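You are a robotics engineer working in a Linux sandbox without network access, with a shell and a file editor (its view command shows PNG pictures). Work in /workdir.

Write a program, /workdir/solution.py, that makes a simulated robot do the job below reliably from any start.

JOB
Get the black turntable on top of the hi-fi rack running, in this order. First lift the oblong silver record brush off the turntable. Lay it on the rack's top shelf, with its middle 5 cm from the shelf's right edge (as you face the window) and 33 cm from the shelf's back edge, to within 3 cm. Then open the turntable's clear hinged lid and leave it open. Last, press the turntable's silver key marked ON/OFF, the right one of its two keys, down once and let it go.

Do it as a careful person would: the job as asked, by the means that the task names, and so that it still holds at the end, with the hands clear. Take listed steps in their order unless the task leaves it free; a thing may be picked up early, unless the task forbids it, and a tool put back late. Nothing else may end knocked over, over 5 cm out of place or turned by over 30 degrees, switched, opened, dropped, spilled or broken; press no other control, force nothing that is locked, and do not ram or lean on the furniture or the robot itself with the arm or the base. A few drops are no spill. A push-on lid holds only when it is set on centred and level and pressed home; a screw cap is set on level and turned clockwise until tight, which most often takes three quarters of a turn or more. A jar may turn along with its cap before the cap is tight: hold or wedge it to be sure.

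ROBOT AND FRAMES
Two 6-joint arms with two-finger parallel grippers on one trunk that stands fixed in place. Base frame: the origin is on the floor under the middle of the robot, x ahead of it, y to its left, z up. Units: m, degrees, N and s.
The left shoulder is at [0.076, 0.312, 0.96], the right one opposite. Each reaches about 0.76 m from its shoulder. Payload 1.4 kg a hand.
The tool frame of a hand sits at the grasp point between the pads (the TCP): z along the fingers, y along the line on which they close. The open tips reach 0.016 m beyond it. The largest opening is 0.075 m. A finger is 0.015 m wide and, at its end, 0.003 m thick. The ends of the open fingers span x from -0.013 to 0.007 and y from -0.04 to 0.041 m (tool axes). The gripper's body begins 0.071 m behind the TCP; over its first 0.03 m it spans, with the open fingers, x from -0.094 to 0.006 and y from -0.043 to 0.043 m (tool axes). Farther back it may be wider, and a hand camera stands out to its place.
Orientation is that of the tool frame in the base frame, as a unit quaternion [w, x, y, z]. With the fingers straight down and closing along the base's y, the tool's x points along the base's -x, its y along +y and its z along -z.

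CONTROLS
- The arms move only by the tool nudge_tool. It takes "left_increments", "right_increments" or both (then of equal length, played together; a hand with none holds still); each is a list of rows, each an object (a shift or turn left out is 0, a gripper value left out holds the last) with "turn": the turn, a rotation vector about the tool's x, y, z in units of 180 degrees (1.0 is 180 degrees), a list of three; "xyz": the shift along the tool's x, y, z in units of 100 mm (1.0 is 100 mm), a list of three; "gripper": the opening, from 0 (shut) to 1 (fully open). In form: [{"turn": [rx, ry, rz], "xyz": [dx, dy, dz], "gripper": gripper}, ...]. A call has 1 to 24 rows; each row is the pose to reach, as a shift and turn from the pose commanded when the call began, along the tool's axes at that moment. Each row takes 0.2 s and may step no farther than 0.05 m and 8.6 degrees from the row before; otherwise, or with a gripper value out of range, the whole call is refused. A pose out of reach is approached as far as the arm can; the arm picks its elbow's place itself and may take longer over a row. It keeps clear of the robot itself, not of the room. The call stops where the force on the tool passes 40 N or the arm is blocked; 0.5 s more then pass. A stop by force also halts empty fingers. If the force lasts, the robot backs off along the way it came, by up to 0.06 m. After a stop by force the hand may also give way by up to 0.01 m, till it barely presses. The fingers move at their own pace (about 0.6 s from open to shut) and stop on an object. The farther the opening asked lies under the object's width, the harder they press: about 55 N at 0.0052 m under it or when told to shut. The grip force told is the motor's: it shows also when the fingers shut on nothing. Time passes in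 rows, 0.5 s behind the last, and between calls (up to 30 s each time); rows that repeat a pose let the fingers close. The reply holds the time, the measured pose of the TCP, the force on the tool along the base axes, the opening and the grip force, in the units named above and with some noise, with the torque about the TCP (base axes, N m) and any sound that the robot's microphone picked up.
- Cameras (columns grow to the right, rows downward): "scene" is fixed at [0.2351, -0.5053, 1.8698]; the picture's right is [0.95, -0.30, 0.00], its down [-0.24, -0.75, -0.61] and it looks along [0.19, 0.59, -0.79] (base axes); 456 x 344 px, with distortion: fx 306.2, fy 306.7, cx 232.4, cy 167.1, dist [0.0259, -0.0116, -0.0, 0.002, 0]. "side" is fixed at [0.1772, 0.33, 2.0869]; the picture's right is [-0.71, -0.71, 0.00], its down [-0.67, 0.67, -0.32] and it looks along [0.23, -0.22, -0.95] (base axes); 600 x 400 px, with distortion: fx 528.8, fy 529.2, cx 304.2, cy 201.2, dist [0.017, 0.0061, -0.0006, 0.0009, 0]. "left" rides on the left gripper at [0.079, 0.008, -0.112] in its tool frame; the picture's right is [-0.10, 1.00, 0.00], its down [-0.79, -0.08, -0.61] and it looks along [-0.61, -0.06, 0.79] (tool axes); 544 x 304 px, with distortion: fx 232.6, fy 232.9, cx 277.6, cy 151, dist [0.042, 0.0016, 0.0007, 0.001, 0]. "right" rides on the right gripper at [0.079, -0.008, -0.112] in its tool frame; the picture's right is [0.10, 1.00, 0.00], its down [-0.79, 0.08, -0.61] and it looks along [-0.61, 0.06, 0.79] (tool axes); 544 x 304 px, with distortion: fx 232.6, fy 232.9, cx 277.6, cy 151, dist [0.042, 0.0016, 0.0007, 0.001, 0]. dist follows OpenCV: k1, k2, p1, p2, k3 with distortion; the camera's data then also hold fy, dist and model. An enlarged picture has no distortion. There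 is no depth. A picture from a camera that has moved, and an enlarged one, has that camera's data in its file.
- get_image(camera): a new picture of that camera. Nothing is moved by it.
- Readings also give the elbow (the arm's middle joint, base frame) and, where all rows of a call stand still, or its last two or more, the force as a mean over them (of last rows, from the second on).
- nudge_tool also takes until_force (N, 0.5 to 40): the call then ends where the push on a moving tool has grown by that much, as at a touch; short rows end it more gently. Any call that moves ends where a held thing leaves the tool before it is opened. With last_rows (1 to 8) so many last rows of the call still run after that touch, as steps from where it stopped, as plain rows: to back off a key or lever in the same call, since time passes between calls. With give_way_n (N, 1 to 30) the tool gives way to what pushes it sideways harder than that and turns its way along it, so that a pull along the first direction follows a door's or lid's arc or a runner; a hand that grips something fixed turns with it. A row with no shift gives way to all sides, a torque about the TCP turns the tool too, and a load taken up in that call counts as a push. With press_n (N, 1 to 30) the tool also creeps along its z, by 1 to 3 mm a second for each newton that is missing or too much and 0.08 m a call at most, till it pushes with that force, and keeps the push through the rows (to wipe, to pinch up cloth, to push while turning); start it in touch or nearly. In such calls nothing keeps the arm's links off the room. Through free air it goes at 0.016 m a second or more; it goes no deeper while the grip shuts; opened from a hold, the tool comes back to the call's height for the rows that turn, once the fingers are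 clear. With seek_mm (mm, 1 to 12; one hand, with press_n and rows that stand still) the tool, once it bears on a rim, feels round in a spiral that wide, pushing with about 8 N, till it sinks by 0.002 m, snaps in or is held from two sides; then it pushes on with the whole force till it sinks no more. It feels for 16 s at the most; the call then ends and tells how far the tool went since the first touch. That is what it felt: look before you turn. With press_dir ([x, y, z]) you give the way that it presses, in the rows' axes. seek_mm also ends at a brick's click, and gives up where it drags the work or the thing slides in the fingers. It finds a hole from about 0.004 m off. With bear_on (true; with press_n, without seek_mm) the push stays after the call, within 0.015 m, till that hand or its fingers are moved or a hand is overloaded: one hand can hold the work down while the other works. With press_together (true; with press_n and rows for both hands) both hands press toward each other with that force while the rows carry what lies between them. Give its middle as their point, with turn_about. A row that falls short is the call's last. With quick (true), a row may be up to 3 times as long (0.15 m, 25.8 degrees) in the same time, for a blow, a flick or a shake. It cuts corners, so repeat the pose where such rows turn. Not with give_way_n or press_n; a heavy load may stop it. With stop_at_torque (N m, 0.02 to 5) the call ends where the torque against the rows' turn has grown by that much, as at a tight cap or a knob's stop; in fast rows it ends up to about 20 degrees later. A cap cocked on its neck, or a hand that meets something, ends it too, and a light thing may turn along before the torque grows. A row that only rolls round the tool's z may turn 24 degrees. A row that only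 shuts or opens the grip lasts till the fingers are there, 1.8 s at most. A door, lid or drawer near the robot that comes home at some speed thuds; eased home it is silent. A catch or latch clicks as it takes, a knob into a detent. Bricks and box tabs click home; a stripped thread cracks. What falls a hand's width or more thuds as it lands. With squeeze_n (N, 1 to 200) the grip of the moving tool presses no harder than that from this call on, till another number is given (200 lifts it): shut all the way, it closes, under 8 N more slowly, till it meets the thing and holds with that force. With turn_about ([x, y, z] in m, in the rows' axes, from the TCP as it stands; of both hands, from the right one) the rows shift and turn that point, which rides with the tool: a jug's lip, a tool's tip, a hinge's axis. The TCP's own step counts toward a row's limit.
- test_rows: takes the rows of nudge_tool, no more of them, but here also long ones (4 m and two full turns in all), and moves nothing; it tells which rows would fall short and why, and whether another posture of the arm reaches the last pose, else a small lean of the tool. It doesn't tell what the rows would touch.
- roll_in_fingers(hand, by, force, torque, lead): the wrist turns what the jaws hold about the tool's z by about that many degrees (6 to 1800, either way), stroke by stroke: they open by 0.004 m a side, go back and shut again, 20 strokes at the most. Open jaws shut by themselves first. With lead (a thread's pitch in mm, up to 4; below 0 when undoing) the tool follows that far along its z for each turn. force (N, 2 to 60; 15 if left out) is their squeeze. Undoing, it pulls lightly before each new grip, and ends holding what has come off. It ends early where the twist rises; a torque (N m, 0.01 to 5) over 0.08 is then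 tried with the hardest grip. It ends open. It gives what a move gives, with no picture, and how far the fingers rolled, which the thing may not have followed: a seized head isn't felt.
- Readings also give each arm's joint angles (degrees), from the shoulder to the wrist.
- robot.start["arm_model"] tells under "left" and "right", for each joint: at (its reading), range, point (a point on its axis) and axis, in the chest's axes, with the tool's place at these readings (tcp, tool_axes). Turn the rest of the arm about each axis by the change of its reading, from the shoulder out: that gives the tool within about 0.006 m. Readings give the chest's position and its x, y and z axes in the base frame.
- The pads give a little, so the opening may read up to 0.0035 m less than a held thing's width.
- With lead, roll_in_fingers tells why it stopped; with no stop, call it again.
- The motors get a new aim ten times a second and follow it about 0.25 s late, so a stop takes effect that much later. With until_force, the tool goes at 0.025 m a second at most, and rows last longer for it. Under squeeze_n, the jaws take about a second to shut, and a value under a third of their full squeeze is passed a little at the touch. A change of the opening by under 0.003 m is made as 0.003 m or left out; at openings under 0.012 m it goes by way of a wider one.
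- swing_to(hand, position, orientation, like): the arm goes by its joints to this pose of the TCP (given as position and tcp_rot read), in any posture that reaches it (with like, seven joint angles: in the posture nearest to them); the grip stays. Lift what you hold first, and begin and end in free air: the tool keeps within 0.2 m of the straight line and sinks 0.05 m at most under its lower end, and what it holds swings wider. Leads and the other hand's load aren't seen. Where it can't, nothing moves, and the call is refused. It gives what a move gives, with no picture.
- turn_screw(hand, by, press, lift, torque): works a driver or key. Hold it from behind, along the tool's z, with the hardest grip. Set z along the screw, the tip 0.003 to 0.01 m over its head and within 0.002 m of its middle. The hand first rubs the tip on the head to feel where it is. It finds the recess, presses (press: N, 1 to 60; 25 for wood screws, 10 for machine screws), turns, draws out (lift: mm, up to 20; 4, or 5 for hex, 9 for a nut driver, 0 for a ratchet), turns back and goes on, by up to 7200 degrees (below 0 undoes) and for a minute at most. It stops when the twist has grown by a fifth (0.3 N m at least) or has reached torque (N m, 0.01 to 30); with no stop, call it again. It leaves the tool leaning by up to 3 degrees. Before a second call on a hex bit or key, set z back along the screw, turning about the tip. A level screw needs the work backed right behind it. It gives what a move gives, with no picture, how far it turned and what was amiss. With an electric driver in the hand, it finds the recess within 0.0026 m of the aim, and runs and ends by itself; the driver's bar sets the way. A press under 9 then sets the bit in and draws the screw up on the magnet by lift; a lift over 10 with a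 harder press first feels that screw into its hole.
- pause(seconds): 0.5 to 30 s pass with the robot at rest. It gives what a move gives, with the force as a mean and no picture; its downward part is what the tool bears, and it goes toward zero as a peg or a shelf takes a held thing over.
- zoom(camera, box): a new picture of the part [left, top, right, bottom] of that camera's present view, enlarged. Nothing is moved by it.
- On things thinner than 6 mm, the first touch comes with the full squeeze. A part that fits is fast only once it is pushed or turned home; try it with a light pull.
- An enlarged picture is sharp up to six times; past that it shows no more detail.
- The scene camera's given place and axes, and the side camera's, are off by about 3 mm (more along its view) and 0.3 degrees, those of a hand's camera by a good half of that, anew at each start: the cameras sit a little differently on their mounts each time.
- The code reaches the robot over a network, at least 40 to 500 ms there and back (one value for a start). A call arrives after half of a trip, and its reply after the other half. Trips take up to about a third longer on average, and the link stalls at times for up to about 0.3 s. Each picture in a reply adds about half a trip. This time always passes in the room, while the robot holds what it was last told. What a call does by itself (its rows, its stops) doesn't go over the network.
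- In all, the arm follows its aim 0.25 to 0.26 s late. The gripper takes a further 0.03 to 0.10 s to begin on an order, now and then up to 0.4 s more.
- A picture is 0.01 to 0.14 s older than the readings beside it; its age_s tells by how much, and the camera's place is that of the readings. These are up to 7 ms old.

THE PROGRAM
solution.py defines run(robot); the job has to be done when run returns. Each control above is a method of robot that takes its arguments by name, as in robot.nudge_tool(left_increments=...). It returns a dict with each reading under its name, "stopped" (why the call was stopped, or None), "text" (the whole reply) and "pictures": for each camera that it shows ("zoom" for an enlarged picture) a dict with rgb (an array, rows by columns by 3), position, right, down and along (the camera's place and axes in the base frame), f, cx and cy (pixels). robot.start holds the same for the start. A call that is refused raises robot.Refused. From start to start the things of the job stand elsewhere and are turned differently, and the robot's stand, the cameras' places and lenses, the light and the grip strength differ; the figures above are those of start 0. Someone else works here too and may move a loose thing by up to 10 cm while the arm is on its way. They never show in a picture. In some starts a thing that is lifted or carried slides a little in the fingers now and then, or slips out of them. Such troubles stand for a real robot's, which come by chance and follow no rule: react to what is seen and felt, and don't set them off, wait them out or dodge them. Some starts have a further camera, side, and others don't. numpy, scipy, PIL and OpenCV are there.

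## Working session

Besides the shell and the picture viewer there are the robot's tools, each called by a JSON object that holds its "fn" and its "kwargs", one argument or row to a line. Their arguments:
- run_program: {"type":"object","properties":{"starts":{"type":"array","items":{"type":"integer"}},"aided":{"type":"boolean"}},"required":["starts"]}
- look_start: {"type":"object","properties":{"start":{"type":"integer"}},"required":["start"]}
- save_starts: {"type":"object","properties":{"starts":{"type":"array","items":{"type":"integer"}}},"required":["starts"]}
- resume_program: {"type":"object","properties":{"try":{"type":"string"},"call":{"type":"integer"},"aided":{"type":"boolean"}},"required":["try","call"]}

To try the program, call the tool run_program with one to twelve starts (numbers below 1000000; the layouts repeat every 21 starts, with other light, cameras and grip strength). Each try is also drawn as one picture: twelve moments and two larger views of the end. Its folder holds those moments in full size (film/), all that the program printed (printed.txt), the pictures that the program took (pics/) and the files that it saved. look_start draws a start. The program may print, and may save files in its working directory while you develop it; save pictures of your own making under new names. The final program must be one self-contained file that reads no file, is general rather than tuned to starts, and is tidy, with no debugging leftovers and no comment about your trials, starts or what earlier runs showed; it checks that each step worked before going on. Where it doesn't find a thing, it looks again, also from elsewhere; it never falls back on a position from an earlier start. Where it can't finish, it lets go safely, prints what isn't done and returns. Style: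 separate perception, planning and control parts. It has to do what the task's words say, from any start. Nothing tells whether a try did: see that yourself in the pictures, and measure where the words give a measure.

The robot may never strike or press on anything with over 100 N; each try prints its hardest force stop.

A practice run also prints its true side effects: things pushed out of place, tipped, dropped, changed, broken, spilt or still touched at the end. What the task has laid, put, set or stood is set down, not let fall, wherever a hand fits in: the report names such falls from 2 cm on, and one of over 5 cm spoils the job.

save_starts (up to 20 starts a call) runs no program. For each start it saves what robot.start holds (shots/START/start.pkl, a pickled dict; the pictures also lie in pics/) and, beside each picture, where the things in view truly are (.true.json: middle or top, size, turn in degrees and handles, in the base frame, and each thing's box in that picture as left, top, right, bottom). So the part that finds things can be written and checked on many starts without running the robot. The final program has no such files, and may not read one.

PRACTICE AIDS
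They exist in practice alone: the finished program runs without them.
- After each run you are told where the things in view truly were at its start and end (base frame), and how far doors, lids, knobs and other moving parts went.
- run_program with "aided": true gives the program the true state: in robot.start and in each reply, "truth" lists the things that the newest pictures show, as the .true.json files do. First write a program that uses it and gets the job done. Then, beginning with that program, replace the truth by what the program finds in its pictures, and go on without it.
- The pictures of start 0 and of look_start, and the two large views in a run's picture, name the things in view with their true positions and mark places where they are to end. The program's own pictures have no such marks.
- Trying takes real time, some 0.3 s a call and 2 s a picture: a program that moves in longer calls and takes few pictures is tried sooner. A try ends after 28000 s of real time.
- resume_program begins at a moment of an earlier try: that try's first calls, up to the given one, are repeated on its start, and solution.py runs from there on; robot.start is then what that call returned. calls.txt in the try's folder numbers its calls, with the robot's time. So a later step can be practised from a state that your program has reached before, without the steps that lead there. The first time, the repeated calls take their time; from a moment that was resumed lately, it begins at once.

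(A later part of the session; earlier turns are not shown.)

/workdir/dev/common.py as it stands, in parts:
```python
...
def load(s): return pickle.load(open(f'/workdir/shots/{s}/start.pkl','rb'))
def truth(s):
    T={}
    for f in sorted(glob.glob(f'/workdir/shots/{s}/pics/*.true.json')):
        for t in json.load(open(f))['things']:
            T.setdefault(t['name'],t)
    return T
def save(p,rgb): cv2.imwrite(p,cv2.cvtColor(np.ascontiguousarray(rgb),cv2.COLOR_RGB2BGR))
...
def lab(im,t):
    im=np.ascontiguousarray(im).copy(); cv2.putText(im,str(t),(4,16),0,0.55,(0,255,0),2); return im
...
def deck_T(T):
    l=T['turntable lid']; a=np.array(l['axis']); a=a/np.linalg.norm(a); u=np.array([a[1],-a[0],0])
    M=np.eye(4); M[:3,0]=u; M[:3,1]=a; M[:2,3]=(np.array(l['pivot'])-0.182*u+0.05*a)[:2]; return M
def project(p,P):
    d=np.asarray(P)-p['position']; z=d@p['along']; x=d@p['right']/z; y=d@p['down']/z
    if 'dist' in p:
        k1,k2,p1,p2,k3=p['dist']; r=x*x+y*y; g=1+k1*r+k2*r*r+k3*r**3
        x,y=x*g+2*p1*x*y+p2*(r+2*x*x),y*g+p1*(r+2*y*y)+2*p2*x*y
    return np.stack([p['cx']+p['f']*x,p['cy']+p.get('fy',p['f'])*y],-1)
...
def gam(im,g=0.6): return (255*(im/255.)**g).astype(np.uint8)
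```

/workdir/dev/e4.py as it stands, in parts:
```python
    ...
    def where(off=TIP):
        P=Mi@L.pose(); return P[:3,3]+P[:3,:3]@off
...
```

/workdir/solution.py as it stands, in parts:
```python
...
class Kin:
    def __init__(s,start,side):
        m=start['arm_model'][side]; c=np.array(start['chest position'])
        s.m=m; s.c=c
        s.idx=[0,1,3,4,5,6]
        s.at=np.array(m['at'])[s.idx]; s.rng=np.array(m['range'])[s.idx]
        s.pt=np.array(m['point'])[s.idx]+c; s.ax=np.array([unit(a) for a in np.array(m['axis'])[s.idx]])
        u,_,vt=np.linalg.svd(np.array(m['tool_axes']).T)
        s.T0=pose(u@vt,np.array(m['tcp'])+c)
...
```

View /workdir/v/avg.png

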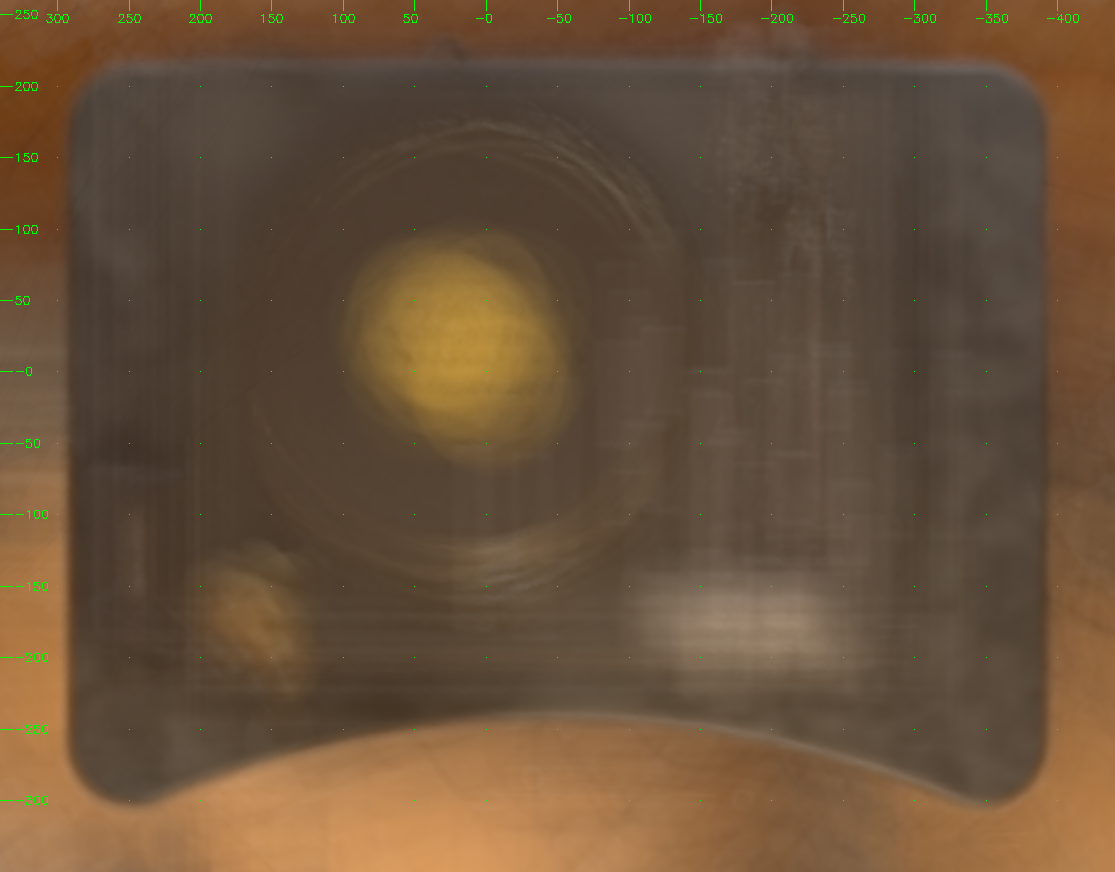

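```bash
mkdir -p /workdir/src; cd /workdir/src
cat > 1_model.py <<'EOF'
"""Lay the record brush aside, open the turntable's lid and switch the turntable on.

The parts below are: the shapes of the things and of the robot, perception, planning and control.
Places are given in the deck frame, which perception finds anew at each start: its origin lies on
the floor under the spindle, x points to the lid's hinge (the window), y to the left and z up.
Units are metres, degrees and newtons.
"""
import copy
from collections import namedtuple
from itertools import product

import cv2
import numpy as np
from scipy.ndimage import map_coordinates
from scipy.spatial.transform import Rotation

# --------------------------------------------------------------------------------------------------
# Shapes of the things
# --------------------------------------------------------------------------------------------------

SHELF_TOP = 0.886
SHELF_X, SHELF_Y = (-0.305, 0.219), (-0.393, 0.293)
PLINTH_TOP = 0.966
PLINTH_X, PLINTH_Y = (-0.212, 0.186), (-0.290, 0.190)
LID_TOP, LID_RIM, LID_WALL = 1.044, 0.967, 0.003
LID_X, LID_Y = (-0.205, 0.180), (-0.283, 0.183)
HINGE = np.array([0.182, 0.0, 0.982])
LID_STOP = 75.0
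RECORD_TOP, RECORD_RADIUS, LABEL_RADIUS = 0.996, 0.151, 0.050
WEIGHT = np.array([-0.175, 0.132, 0.992])
PLATE_TOP = 0.978
PLATE_X, PLATE_Y = (-0.200, -0.150), (-0.240, -0.120)
START_KEY = np.array([-0.175, -0.215, 0.982])
SPEED_KEY = np.array([-0.175, -0.175, 0.982])
KEY_SIZE = (0.026, 0.030)
BRUSH_LENGTH, BRUSH_WIDTH, BRUSH_HEIGHT, BRISTLES = 0.110, 0.028, 0.036, 0.016

GOAL_FROM_BACK, GOAL_FROM_RIGHT, GOAL_TOLERANCE = 0.33, 0.05, 0.03

Place = namedtuple("Place", "x y z yaw")  # the middle of the brush's underside, and its direction


class Unfinished(Exception):
    """The job cannot be carried on."""


def turn(axis, degrees):
    """Rotation matrices about the axis 0, 1 or 2, for any array of angles."""
    angle = np.radians(np.asarray(degrees, float))
    i, j = (axis + 1) % 3, (axis + 2) % 3
    matrix = np.zeros(angle.shape + (3, 3))
    matrix[..., axis, axis] = 1
    matrix[..., i, i] = matrix[..., j, j] = np.cos(angle)
    matrix[..., j, i] = np.sin(angle)
    matrix[..., i, j] = -np.sin(angle)
    return matrix


def stack(*columns):
    return np.stack(np.broadcast_arrays(*columns), -1).astype(float)


def pose(rotation, position):
    rotation, position = np.asarray(rotation), np.asarray(position)
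    matrix = np.zeros(np.broadcast_shapes(rotation.shape[:-2], position.shape[:-1]) + (4, 4))
    matrix[..., :3, :3], matrix[..., :3, 3], matrix[..., 3, 3] = rotation, position, 1
    return matrix


def flat_pose(x, y, z, yaw):
    return pose(turn(2, yaw), stack(x, y, z))


def moved(poses, points):
    """The points (n by 3) as carried by each of the poses."""
    return np.asarray(points) @ np.swapaxes(poses[..., :3, :3], -1, -2) + poses[..., None, :3, 3]


def lid_pose(angle):
    """What opening the lid by this angle does to the points of the shut lid."""
    rotation = turn(1, angle)
    return pose(rotation, HINGE - rotation @ HINGE)


def grid(*values):
    return np.array(list(product(*values)), float)


def wrapped(degrees, period=360):
    return (degrees + period / 2) % period - period / 2


# --------------------------------------------------------------------------------------------------
# Shape of the robot
# --------------------------------------------------------------------------------------------------

SIDES = ("left", "right")
JOINTS = [0, 1, 3, 4, 5, 6]  # the readings that belong to real joints
STIFFNESS = np.array([80.0, 80, 80, 10, 10, 10])  # N m per radian
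WIDEST = 0.075
FINGERTIP = np.array([0.007, 0, 0.016])  # tool frame: the leading corner of the shut fingers
FINGER_BACK = np.array([-0.042, 0, -0.019])  # tool frame: a point on their sloping back


def hand_balls(opening):
    """Balls (x, y, z, radius) that fill the hand, in the tool frame."""
    balls = [(x, y, -0.086, 0.018) for x in (-0.079, -0.044, -0.009) for y in (-0.033, 0, 0.033)]
    balls += [(-0.044, 0, -0.125, 0.035), (-0.044, 0, -0.175, 0.035), (-0.112, 0, -0.166, 0.040),
              (0.086, 0, -0.122, 0.024), (0.040, 0, -0.120, 0.014)]
    finger = [(-0.002, 0.001, 0.008, 0.008), (-0.004, 0.003, -0.010, 0.010), (-0.006, 0.006, -0.032, 0.012),
              (-0.030, 0.005, -0.028, 0.010), (-0.008, 0.012, -0.055, 0.014), (-0.058, 0.012, -0.057, 0.014)]
    balls += [(x, side * (opening / 2 + y), z, r) for x, y, z, r in finger for side in (-1, 1)]
    return np.array(balls)


class Kinematics:
    """One arm in closed form: a turning base, three parallel joints, a wrist yaw and a roll."""

    def __init__(self, start, side):
        model = start["arm_model"][side]
        points = np.array(model["point"])[JOINTS] + start["chest position"]
        axes = np.array(model["axis"])[JOINTS]
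        tcp = np.array(model["tcp"]) + start["chest position"]
        to_upright = np.array([0, 0, 0, 0, 90, 0]) - np.array(model["at"])[JOINTS]
        for i in range(len(JOINTS)):
            rotation = Rotation.from_rotvec(axes[i] * np.radians(to_upright[i])).as_matrix()
            tcp = points[i] + rotation @ (tcp - points[i])
            points[i + 1:] = points[i] + (points[i + 1:] - points[i]) @ rotation.T
            axes[i + 1:] = axes[i + 1:] @ rotation.T
        forearm = points[3] - points[2]
        self.limits = np.array(model["range"])[JOINTS]
        self.sign = np.sign(axes[0, 2])
        self.mount = pose(np.eye(3), [points[0, 0], points[0, 1], points[1, 2]])
        self.shoulder = points[1, 0] - points[0, 0]
        self.links = np.array([points[2, 2] - points[1, 2], np.linalg.norm(forearm), points[4, 2] - points[3, 2]])
        self.bend = np.degrees(np.arctan2(forearm[0], forearm[2]))
        self.tool = tcp - [points[3, 0], points[3, 1], points[4, 2]]

    def seen_from(self, frame):
        other = copy.copy(self)
        other.mount = np.linalg.inv(frame) @ self.mount
        return other

    def skeleton(self, joints):
        """The places of shoulder, elbow and the two wrist joints, and the pose of the tool."""
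        q = np.asarray(joints, float)
        lean = np.cumsum(q[..., 1:4], -1)
        slope = np.radians(lean + [0, self.bend, 0])
        steps = self.links[:, None] * stack(np.sin(slope), 0, np.cos(slope))
        chain = np.cumsum(np.concatenate([0 * steps[..., :1, :], steps], -2), -2) + [self.shoulder, 0, 0]
        plane = self.mount @ flat_pose(0, 0, 0, self.sign * q[..., 0])
        wrist = turn(1, lean[..., 2]) @ turn(0, self.sign * (q[..., 4] - 90)) @ turn(2, self.sign * q[..., 5])
        return moved(plane, chain), plane @ pose(wrist, chain[..., 3, :] + wrist @ self.tool)

    def forward(self, joints):
        return self.skeleton(joints)[1]

    def inverse(self, poses):
        """The joint angles for tool poses, and how many degrees they keep from limits and full stretch."""
        local = np.linalg.inv(self.mount) @ poses
        wrist = local[..., :3, 3] - local[..., :3, :3] @ self.tool
        heading = np.degrees(np.arctan2(wrist[..., 1], wrist[..., 0]))
        r = turn(2, -heading) @ local[..., :3, :3]
        lean = (np.arctan2(r[..., 0, 2], r[..., 2, 2]) + np.pi / 2) % (2 * np.pi) - np.pi / 2
        yaw, roll = np.arcsin(np.clip(-r[..., 1, 2], -1, 1)), np.arctan2(r[..., 1, 0], r[..., 1, 1])
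        upper, fore, last = self.links
        out = np.hypot(wrist[..., 0], wrist[..., 1]) - last * np.sin(lean) - self.shoulder
        up = wrist[..., 2] - last * np.cos(lean)
        elbow = np.arccos(np.clip((out ** 2 + up ** 2 - upper ** 2 - fore ** 2) / (2 * upper * fore), -1, 1))
        q2 = np.degrees(np.arctan2(out, up) - np.arctan2(fore * np.sin(elbow), upper + fore * np.cos(elbow)))
        q3 = np.degrees(elbow) - self.bend
        joints = stack(self.sign * heading, q2, q3, np.degrees(lean) - q2 - q3,
                       90 + self.sign * np.degrees(yaw), self.sign * np.degrees(roll))
        margin = np.minimum(joints - self.limits[:, 0], self.limits[:, 1] - joints).min(-1)
        return joints, np.minimum(margin, (upper + fore - np.hypot(out, up)) * 1000)

    def jacobian(self, joints, point):
        """How a point of the tool moves per radian of each joint (3 by 6)."""
        places = moved(self.forward(joints + np.vstack([np.zeros(6), 0.01 * np.eye(6)])), [point])[:, 0]
        return (places[1:] - places[0]).T / np.radians(0.01)

    def balls(self, joints, opening, load=np.zeros((0, 4))):
        """Centres and radii of balls that fill the arm, the hand and its load."""
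        chain, tool = self.skeleton(joints)
        share = np.linspace(0, 1, 8)[1:, None]
        links = [chain[..., i, None, :] * (1 - share) + chain[..., i + 1, None, :] * share for i in (0, 1)]
        hand = np.vstack([hand_balls(opening), load])
        centres = np.concatenate(links + [moved(tool, hand[:, :3])], -2)
        return centres, np.r_[np.full(2 * len(share), 0.042), hand[:, 3]]


EOF
cat > 2_perception.py <<'EOF'
# --------------------------------------------------------------------------------------------------
# Perception
# --------------------------------------------------------------------------------------------------

LIGHT, YELLOW, WARM = range(3)  # the channels of a view


class View:
    """A picture and its camera, placed in a frame. Pixels that show the robot count as unknown."""

    def __init__(self, picture, frame, robot_balls=((), ())):
        self.picture = picture
        self.axes = np.array([picture[name] for name in ("right", "down", "along")]) @ frame[:3, :3]
        self.eye = moved(np.linalg.inv(frame), [picture["position"]])[0]
        self.height, self.width = picture["rgb"].shape[:2]
        red, green, blue = np.log(cv2.GaussianBlur(picture["rgb"].astype(np.float32), (0, 0), 0.8) + 8).transpose(2, 0, 1)
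        self.channels = np.array([(red + green + blue) / 3, green - blue, red - blue])
        hidden = np.zeros((self.height, self.width), np.uint8)
        for centre, radius in zip(*robot_balls):
            depth = self.depth(centre)
            if depth > 0.05 and np.abs(self.pixels(centre)).max() < 1e4:
                cv2.circle(hidden, tuple(int(round(c)) for c in self.pixels(centre)),
                           int(picture["f"] * (radius + 0.008) / depth), 1, -1)
        self.channels[:, hidden > 0] = np.nan

    def depth(self, points):
        return (points - self.eye) @ self.axes[2]

    def pixels(self, points):
        local = (points - self.eye) @ self.axes.T
        x, y = (local[..., i] / np.maximum(local[..., 2], 1e-3) for i in (0, 1))
        if self.picture.get("dist") is not None:
            k1, k2, p1, p2, k3 = self.picture["dist"]
            r2 = np.minimum(x * x + y * y, 2.5)
            gain = 1 + r2 * (k1 + r2 * (k2 + r2 * k3))
            x, y = (x * gain + 2 * p1 * x * y + p2 * (r2 + 2 * x * x),
                    y * gain + p1 * (r2 + 2 * y * y) + 2 * p2 * x * y)
        focal = self.picture["f"]
        return stack(self.picture["cx"] + focal * x, self.picture["cy"] + self.picture.get("fy", focal) * y)

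    def sample(self, channel, points):
        """The channel's values where the points show; NaN where they don't."""
        pixels = self.pixels(points)
        return map_coordinates(self.channels[channel], [pixels[..., 1], pixels[..., 0]], order=1, cval=np.nan)

    def step(self, channel, poses, outline, gap):
        """By how much the channel is greater just inside an outline than just outside."""
        points, outward = outline
        return (self.sample(channel, moved(poses, points - gap * outward))
                - self.sample(channel, moved(poses, points + gap * outward)))

    def ridge(self, poses, outline, gap):
        """By how much a thin line is lighter than its two sides."""
        points, outward = outline
        inner, middle, outer = (self.sample(LIGHT, moved(poses, points + k * gap * outward)) for k in (-1, 0, 1))
        return middle - (inner + outer) / 2

    def zoom_box(self, points):
        """The box round the points, in the picture's proportions and inside it."""
        pixels = self.pixels(np.asarray(points))
        size = np.array([self.width, self.height])
        low, high = np.clip(pixels.min(0), 0, size), np.clip(pixels.max(0), 0, size)
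        extent = size * np.clip(((high - low) / size).max(), 1 / 6, 1)
        corner = np.clip((low + high - extent) / 2, 0, size - extent)
        return [int(value) for value in np.r_[corner, corner + extent]]


def vote(differences, scale):
    """The mean of differences that are each limited to -1..1; unknown ones abstain."""
    return np.nan_to_num(differences / (np.abs(differences) + scale)).mean(-1)


def circle(centre, radius, count):
    outward = turn(2, np.arange(count) * 360 / count)[:, :, 0]
    return centre + radius * outward, outward


def rectangle(xs, ys, z, spacing):
    """Points along a level rectangle's sides, and the outward direction at each."""
    def along(low, high):
        count = max(3, int((high - low) / spacing))
        return low + (high - low) * (np.arange(count) + 0.5) / count

    sides = [(stack(x, along(*ys), z), [sign, 0, 0]) for x, sign in zip(xs, (-1, 1))]
    sides += [(stack(along(*xs), y, z), [0, sign, 0]) for y, sign in zip(ys, (-1, 1))]
    return (np.vstack([points for points, _ in sides]),
            np.vstack([np.tile(outward, (len(points), 1)) for points, outward in sides]).astype(float))


def climb(score, start, steps, rounds=4):
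    """Pattern search for the parameters with the best score; the steps are halved each round."""
    best, steps = np.array(start, float), np.array(steps, float)
    moves = grid(*[(0, -1, 1)] * len(best))
    for _ in range(rounds):
        for _ in range(8):
            scores = score(best + moves * steps)
            if scores.argmax() == 0:
                break
            best = best + moves[scores.argmax()] * steps
        steps = steps / 2
    return best, scores.max()


def leaders(score, candidates, count, apart):
    """The best candidates whose first two parameters lie well apart."""
    scores = np.concatenate([score(candidates[i:i + 4000]) for i in range(0, len(candidates), 4000)])
    chosen = []
    while len(chosen) < count and np.isfinite(scores).any():
        chosen.append(candidates[scores.argmax()])
        scores[np.linalg.norm(candidates[:, :2] - chosen[-1][:2], axis=1) < apart] = -np.inf
    return chosen


def deck_score(view, params, gap):
    """How well the label, the key plate, the brass weight and the lid's edges fit at (x, y, yaw)."""
    poses = flat_pose(params[:, 0], params[:, 1], 0, params[:, 2])
    label = view.step(YELLOW, poses, circle([0, 0, RECORD_TOP], LABEL_RADIUS, 32), gap)
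    plate = view.step(LIGHT, poses, rectangle(PLATE_X, PLATE_Y, PLATE_TOP, 0.01), gap)
    weight = view.step(YELLOW, poses, circle(WEIGHT, 0.024, 12), 0.013)
    lid = view.ridge(poses, rectangle(LID_X, LID_Y, LID_TOP, 0.015), 1.5 * gap)
    return vote(label, 0.3) + vote(plate, 0.25) + 0.5 * vote(weight, 0.3) + vote(lid, 0.08)


def find_deck(view):
    """Search a view in the base frame for the turntable: its (x, y, yaw) and the score."""
    def label_score(places):
        poses = flat_pose(places[:, 0], places[:, 1], 0, 0)
        inner = moved(poses, circle([0, 0, RECORD_TOP], 0.7 * LABEL_RADIUS, 12)[0])
        outer = moved(poses, circle([0, 0, RECORD_TOP], 1.5 * LABEL_RADIUS, 12)[0])
        return sum(vote(view.sample(c, inner) - view.sample(c, outer), 0.3) for c in (YELLOW, LIGHT))

    found = []
    for place in leaders(label_score, grid(np.arange(0.1, 1.1, 0.01), np.arange(-0.9, 0.9, 0.01)), 3, 0.1):
        around = grid((-0.006, 0, 0.006), (-0.006, 0, 0.006), np.arange(-120, 120, 1.5)) + np.r_[place, 0]
        rough = around[deck_score(view, around, 0.006).argmax()]
        found.append(refine_deck(view, rough))
    return max(found, key=lambda result: result[1])


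def refine_deck(view, rough):
    return climb(lambda params: deck_score(view, params, 0.003), rough, (0.003, 0.003, 1.0))


def find_shelf(views):
    """Where the shelf's back and right edges lie: its outline is fitted by its grey against the warm room."""
    across = np.linspace(-1, 1, 28)
    middle, half = np.mean(SHELF_Y), np.ptp(SHELF_Y) / 2 - 0.06
    points, outward = rectangle(SHELF_X, SHELF_Y, SHELF_TOP, 0.02)
    straight = (points[:, 0] > SHELF_X[0] + 0.04) & ((np.abs(points[:, 1] - middle) < half + 0.02) | (points[:, 0] < SHELF_X[1] - 0.04))
    hollow = stack(SHELF_X[0] + 0.066 - 0.063 * across ** 2, middle + half * across, SHELF_TOP)
    outline = (np.vstack([points[straight], hollow]), np.vstack([outward[straight], stack(-1, -0.4 * across, 0)]))

    def score(shifts):
        poses = flat_pose(shifts[:, 0], shifts[:, 1], 0, 0)
        return sum(vote(-view.step(WARM, poses, outline, 0.004), 0.15)
                   + vote(np.abs(view.step(LIGHT, poses, outline, 0.004)), 0.3) for view in views) / len(views)

    shifts = grid(np.arange(-0.04, 0.041, 0.004), np.arange(-0.04, 0.041, 0.004))
    shift, quality = climb(score, shifts[score(shifts).argmax()], (0.002, 0.002), 2)
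    return SHELF_X[1] + shift[0], SHELF_Y[0] + shift[1], quality


def brush_score(view, params, support, gap):
    """How well the outline of the brush's silver body fits at (x, y, yaw), and the share of it in view."""
    poses = flat_pose(params[:, 0], params[:, 1], support, params[:, 2])
    half = np.array([-0.5, 0.5])
    points, outward = rectangle(half * BRUSH_LENGTH, half * BRUSH_WIDTH, BRUSH_HEIGHT, 0.008)
    rim, outward = moved(poses, points), outward @ np.swapaxes(poses[:, :3, :3], 1, 2)
    facing = (outward * (view.eye - rim)).sum(-1) > 0
    rim[..., 2] -= facing * (BRUSH_HEIGHT - BRISTLES)
    inner, outer = (view.sample(LIGHT, rim + k * gap * outward) for k in (-1, 1))
    back = moved(poses, stack(np.linspace(-0.42, 0.42, 8) * BRUSH_LENGTH, 0, BRUSH_HEIGHT))
    grey = vote(np.maximum(view.sample(YELLOW, back) - 0.45, 0), 0.2)
    lit = np.sort(np.nan_to_num(view.sample(LIGHT, back), nan=9.0), -1)[:, 1:2]
    return vote(np.minimum(inner, lit + 0.2) - outer, 0.2) - grey, np.isfinite(inner - outer).mean(-1)


def mimics_plate(view, params, support):
    """Whether a brush at (x, y, yaw) would cover the key plate in this view, lying the same way."""
    plate = np.array([np.mean(PLATE_X), np.mean(PLATE_Y), PLATE_TOP])
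    behind = plate + (view.eye - plate) * (support + BRUSH_HEIGHT - PLATE_TOP) / (view.eye[2] - PLATE_TOP)
    return (np.linalg.norm(params[:, :2] - behind[:2], axis=1) < 0.03) & (np.abs(wrapped(params[:, 2] - 90, 180)) < 25)


def find_brush(views, xs, ys, support):
    """The best place for the brush in an area of the lid or the shelf, and its score."""
    def score(params, gap):
        total, seen = 0, 0
        for view in views:
            fit, share = brush_score(view, params, support, gap)
            total, seen = total + fit * np.where(mimics_plate(view, params, support), 0.3, 1), seen + share
        return total / np.maximum(seen, 0.8)

    candidates = grid(np.arange(*xs, 0.008), np.arange(*ys, 0.008), np.arange(-90, 90, 10))
    found = [climb(lambda params: score(params, 0.003), rough, (0.004, 0.004, 4))
             for rough in leaders(lambda params: score(params, 0.006), candidates, 4, 0.02)]
    (x, y, yaw), quality = max(found, key=lambda result: result[1])
    return Place(x, y, support, wrapped(yaw, 180)), quality


EOF
cat > ../dev/t_perc.py <<'EOF'
import sys,time
from common import load,truth,deck_T
exec(open('/workdir/src/1_model.py').read()+open('/workdir/src/2_perception.py').read())
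np.set_printoptions(precision=1,suppress=True,linewidth=170)
def balls(S,frame):
    b=[Kinematics(S,k).seen_from(frame).balls(np.array(S[k+'_joint angles'])[JOINTS],0.075) for k in SIDES]
    return np.vstack([x[0] for x in b]),np.r_[b[0][1],b[1][1]]
rows=[]
for s in range(int(sys.argv[1]),int(sys.argv[2])):
    S=load(s); T=truth(s); M=deck_T(T); b=T['carbon record brush']; bc=moved(np.linalg.inv(M),[b['centre']])[0]
    out=''
    for c in('scene','side'):
        if c not in S['pictures']: continue
        t=time.time()
        v=View(S['pictures'][c],np.eye(4),balls(S,np.eye(4))); p,q=find_deck(v)
        F=flat_pose(p[0],p[1],0,p[2]); E=np.linalg.inv(M)@F
        v=View(S['pictures'][c],F,balls(S,F))
        bk,rt,sq=find_shelf([v])
        B,bq=find_brush([v],LID_X,LID_Y,LID_TOP)
        r=[E[0,3]*1e3,E[1,3]*1e3,np.degrees(np.arctan2(E[1,0],E[0,0])),q,(bk-SHELF_X[1])*1e3,(rt-SHELF_Y[0])*1e3,sq,(B.x-bc[0])*1e3,(B.y-bc[1])*1e3,B.yaw,bq]
        rows.append(r); out+=' | %5.1f %5.1f %5.1f q%.2f  sh %3.0f %3.0f q%.2f  br %4.0f %4.0f %4.0f q%.2f'%tuple(r)
    print('%3d'%s,out,'%.1fs'%(time.time()-t))
rows=np.array(rows); print(rows.mean(0),rows.std(0))
EOF
cd ../dev; python t_perc.py 0 40
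```

```text
  0  |  -8.1   8.9   0.0 q1.61  sh   1   1 q0.71  br    2   -0    0 q0.61 |   2.7  -3.2  -0.1 q1.86  sh   8  -2 q0.81  br    0   -1    0 q0.76 1.6s
  1  |  -1.9   1.5  -0.2 q1.48  sh  -2   5 q0.54  br    3    8   -3 q0.49 |  -2.9   3.5   0.0 q2.06  sh  -1   2 q0.76  br    0   -2    0 q0.73 1.6s
  2  |  -5.1   3.8   0.0 q1.80  sh   1  -0 q0.84  br    3    4   -8 q0.45 |  -0.1   5.6   0.0 q2.13  sh  -0  -2 q1.16  br    2   -0    0 q0.83 1.6s
  3  |   1.5  -2.2   0.1 q1.66  sh  -0  -0 q0.83  br   21    7   10 q0.41 |  -0.6  -3.2  -0.2 q1.86  sh  11  -3 q0.77  br    4    1    1 q0.78 1.7s
  4  |  -3.6   1.5   0.5 q1.75  sh   2  -0 q0.82  br  -40    5    7 q0.40 |  -1.4  -1.0   0.2 q1.79  sh   1  -0 q0.69  br   -0   -3    2 q0.66 1.6s
  5  |  -0.3  -2.9  -0.2 q1.41  sh  37  -1 q0.69  br    2   -2    0 q0.68 |   5.6   0.4  -0.1 q2.17  sh   2  -0 q0.88  br    1    3    0 q0.77 1.6s
  6  |   0.6   3.4  -0.5 q1.49  sh  -4   2 q0.45  br   -2    1    0 q0.46 |  -0.6   1.9   0.0 q1.90  sh  -1   1 q0.79  br   -1   -2    0 q0.77 1.2s
  7  |   1.1  -5.2   0.0 q1.62  sh   2  -1 q0.54  br    3    4   -7 q0.55 |   0.1   0.4  -0.4 q1.97  sh  -3  -1 q1.03  br   -1   -1    0 q0.79 1.7s
  8  |   0.4   1.0   0.6 q1.38  sh   2   2 q0.76  br    1    1   -0 q0.61 |  -1.1   0.0  -0.1 q1.96  sh  -6  -3 q0.76  br    0   -0    0 q0.85 1.6s
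  9  |  -6.4   2.5   0.6 q1.69  sh   2   1 q1.02  br -156   13  -88 q0.32 |  -1.4  -0.7  -0.1 q1.95  sh   8  -0 q0.83  br    1    1    0 q0.85 1.3s
 10  |   7.7  -0.2   1.1 q1.30  sh  -6  -3 q0.47  br    3    2   -6 q0.60 |   1.4  -1.7  -0.1 q2.00  sh  -5  -2 q0.80  br    3    1    1 q0.79 1.6s
 11  |  -6.4   3.0   0.5 q1.43  sh  -1   2 q0.53  br    4    4   -6 q0.51 |   2.1   2.0   0.0 q2.06  sh  -0  -0 q0.84  br    0   -5    0 q0.67 1.6s
 12  |   2.2   7.8   0.4 q1.21  sh  -7  -3 q0.40  br    3    1   -2 q0.36 |   4.0   3.8  -0.4 q2.18  sh  -3   1 q1.03  br   -2   -1    0 q0.80 1.8s
 13  | -10.4   6.4   0.5 q1.46  sh   1   3 q1.07  br    2    2    1 q0.67 |  -1.3   1.3   0.1 q2.03  sh   1  -3 q0.87  br    3    1   -0 q0.77 1.9s
 14  |  -2.5  -1.0  -0.5 q1.38  sh  -6  -0 q0.66  br    1    4   -2 q0.49 |   4.7   1.5  -0.4 q1.85  sh  -3   4 q1.06  br   -0   -0   -0 q0.67 1.8s
 15  |   0.4   1.1   0.0 q1.28  sh   1   1 q0.91  br    1    5    1 q0.46 |  -2.1  -4.4   0.1 q1.93  sh  -1   1 q1.15  br    1   -1    1 q0.66 1.9s
 16  |  -1.8   7.4   0.1 q1.28  sh   3  -0 q0.77  br   -2    3   -2 q0.46 |   2.5   1.0  -0.4 q2.00  sh  -1  -0 q0.68  br    3    1   -0 q0.73 1.8s
 17  |  -9.4  -3.6   0.9 q1.15  sh   5  -2 q1.07  br   -8    8   -4 q0.59 |  -1.3   3.4   0.1 q2.11  sh   2  -2 q0.96  br    2    2    0 q0.79 1.9s
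 18  |   1.5  -6.6   0.0 q1.40  sh  -3   4 q0.47  br    1    1   -8 q0.51 |  -0.1   1.5   0.1 q2.03  sh  -1  -2 q0.78  br    1    1    0 q0.78 1.9s
 19  |  -0.8   7.4   0.0 q1.66  sh   1   2 q0.77  br  -50  355   -4 q0.58 |   3.7  -6.2   0.2 q1.94  sh   2  -3 q1.19  br    2   -2   -0 q0.77 1.9s
 20  |   2.2   2.3   0.9 q1.56  sh  -0  -3 q0.81  br    1    4   -4 q0.52 |   1.2   1.1  -0.2 q1.89  sh  -1  -4 q0.93  br   -0   -0    0 q0.83 1.9s
 21  |  -3.0   5.1   0.0 q1.53  sh   1  -3 q0.80  br    1    3    2 q0.52 |  -2.9   4.5  -0.1 q1.96  sh   2   3 q0.82  br    3    2    0 q0.80 1.9s
 22  |  -2.6   8.3   0.5 q1.21  sh  12  -1 q0.91  br    2   10    2 q0.44 |   1.4   2.0  -0.1 q2.05  sh   2  -0 q0.78  br    3    3    0 q0.77 1.1s
 23  |  -0.3   1.5  -0.5 q1.46  sh  22  -4 q0.58  br   -1   -4   -2 q0.66 |   0.6   1.1  -0.1 q2.05  sh   2  -1 q0.99  br    1    1   -0 q0.81 1.2s
 24  |   2.4  -5.9  -0.6 q1.47  sh  -2   1 q1.06  br  139   23    1 q0.38 |  -0.5   0.1  -0.4 q2.00  sh  -0  -4 q1.17  br    2   -2    0 q0.77 1.1s
 25  |  -0.4   7.4  -0.1 q1.45  sh  -4  -0 q0.54  br    3   -2   -4 q0.50 |   6.0  -4.4   0.1 q1.80  sh  -3   1 q0.79  br    2   -2    0 q0.70 1.2s
 26  |   6.4   5.6  -0.9 q1.32  sh  28   3 q0.74  br    1   -2    1 q0.67 |  -3.3   1.9   0.1 q2.02  sh  -2   1 q0.78  br    0   -5   -4 q0.68 1.6s
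 27  |  -2.3   0.4   0.0 q1.55  sh  -1  -0 q0.76  br   -0   -2    0 q0.54 |   2.4   3.0  -0.1 q1.88  sh  -3   2 q1.05  br   -1   -0    0 q0.82 1.1s
 28  |  -2.5   2.6   0.9 q1.72  sh   4   1 q0.81  br   -2    3    0 q0.51 |   2.0   0.1  -0.2 q2.03  sh  10   1 q0.81  br    1   -0    0 q0.80 1.2s
 29  |   6.2   3.1  -0.4 q1.43  sh  -2   4 q0.80  br   -7   -1    1 q0.64 |   2.5   0.5   0.4 q1.96  sh  -0   6 q1.03  br    1    1   -0 q0.79 1.2s
 30  |   0.7   5.3  -0.1 q1.70  sh   1   2 q0.76  br    2    6   -6 q0.47 |   2.1   2.4   0.2 q1.91  sh  -3  -4 q0.90  br    1   -0   -0 q0.84 1.0s
 31  |  -0.4   1.1   0.1 q1.72  sh   1  -1 q0.95  br    0    3   -2 q0.56 |  -0.1  -1.1   0.2 q2.13  sh   1   5 q1.16  br    1    2    0 q0.81 1.1s
 32  |  -2.9  -6.6  -0.2 q1.31  sh  23   1 q0.76  br    7   -4   -2 q0.64 |  -2.1  -1.4  -0.1 q1.83  sh   1   4 q0.85  br    3    2    1 q0.80 1.6s
 33  |  -6.4   5.5   0.0 q1.50  sh  -4  -0 q0.50  br    1    0    3 q0.39 |  -4.8   5.6   0.1 q2.20  sh  -2  -2 q0.77  br    2    1    0 q0.82 1.3s
 34  |   0.2  10.1   1.0 q1.24  sh   4  -3 q0.36  br    3    4    2 q0.55 |   4.7  -1.9   0.0 q2.27  sh  -1   1 q1.26  br   -2    3   -1 q0.74 1.1s
 35  |  -1.1   0.0   0.0 q1.21  sh   5  -3 q0.84  br  300  140  -89 q0.31 |   1.6  -1.7  -0.1 q2.02  sh  -2   2 q1.17  br   -1    2    0 q0.62 1.1s
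 36  |  -4.9   9.6   0.2 q1.38  sh  -2  -0 q0.45  br    5    2  -15 q0.45 |  -2.5  -0.6  -0.1 q1.82  sh   1   2 q1.15  br    0    4   -2 q0.59 1.1s
 37  |  -5.1  -0.1  -0.4 q1.33  sh   4   2 q0.67  br   -1   -6   -2 q0.51 |  -3.0   1.7   0.3 q2.11  sh  -1   3 q0.99  br    1    3   -0 q0.57 1.3s
 38  |   6.2   3.0   0.0 q1.39  sh  -2   1 q0.51  br   53   15   18 q0.51 |   2.5  -3.6   0.1 q2.11  sh  -2  -2 q1.07  br   -0   -5    0 q0.69 1.9s
 39  |  -3.8   3.8   0.4 q1.37  sh   5   1 q0.74  br    2    3   -0 q0.55 |  -4.0   0.0   0.2 q1.97  sh  -2  -2 q1.06  br    1    1    0 q0.79 1.2s
[-0.4  1.4  0.   1.7  1.6  0.1  0.8  4.1  7.6 -2.7  0.6] [ 3.6  3.8  0.4  0.3  7.1  2.3  0.2 41.8 42.2 14.3  0.1]
```

```bash
cd /workdir; ls runs/00[3-6]*/pics/*zoom.png; cd dev; python - <<'EOF'
from common import *
fs=sorted(glob.glob('/workdir/runs/00[3-6]*/pics/*zoom.png'))
save('/workdir/v/show.png',grid([lab(gam(cv2.imread(f)[:,:,::-1],0.8),f[14:25]+f[-13:-9]) for f in fs[:12]],4))
EOF
```

```text
runs/003_start0/pics/001_zoom.png
runs/003_start0/pics/002_zoom.png
runs/003_start0/pics/003_zoom.png
runs/003_start0/pics/004_zoom.png
runs/003_start0/pics/005_zoom.png
runs/003_start0/pics/006_zoom.png
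runs/003_start0/pics/007_zoom.png
runs/003_start0/pics/008_zoom.png
runs/003_start5/pics/001_zoom.png
runs/003_start5/pics/002_zoom.png
runs/003_start5/pics/003_zoom.png
runs/003_start5/pics/004_zoom.png
runs/003_start5/pics/005_zoom.png
runs/003_start5/pics/006_zoom.png
runs/003_start5/pics/007_zoom.png
runs/003_start5/pics/008_zoom.png
runs/004_start0/pics/004_zoom.png
runs/004_start0/pics/005_zoom.png
runs/004_start0/pics/009_zoom.png
runs/004_start0/pics/012_zoom.png
runs/004_start0/pics/013_zoom.png
runs/004_start0/pics/014_zoom.png
runs/004_start0/pics/024_zoom.png
runs/004_start0/pics/025_zoom.png
```

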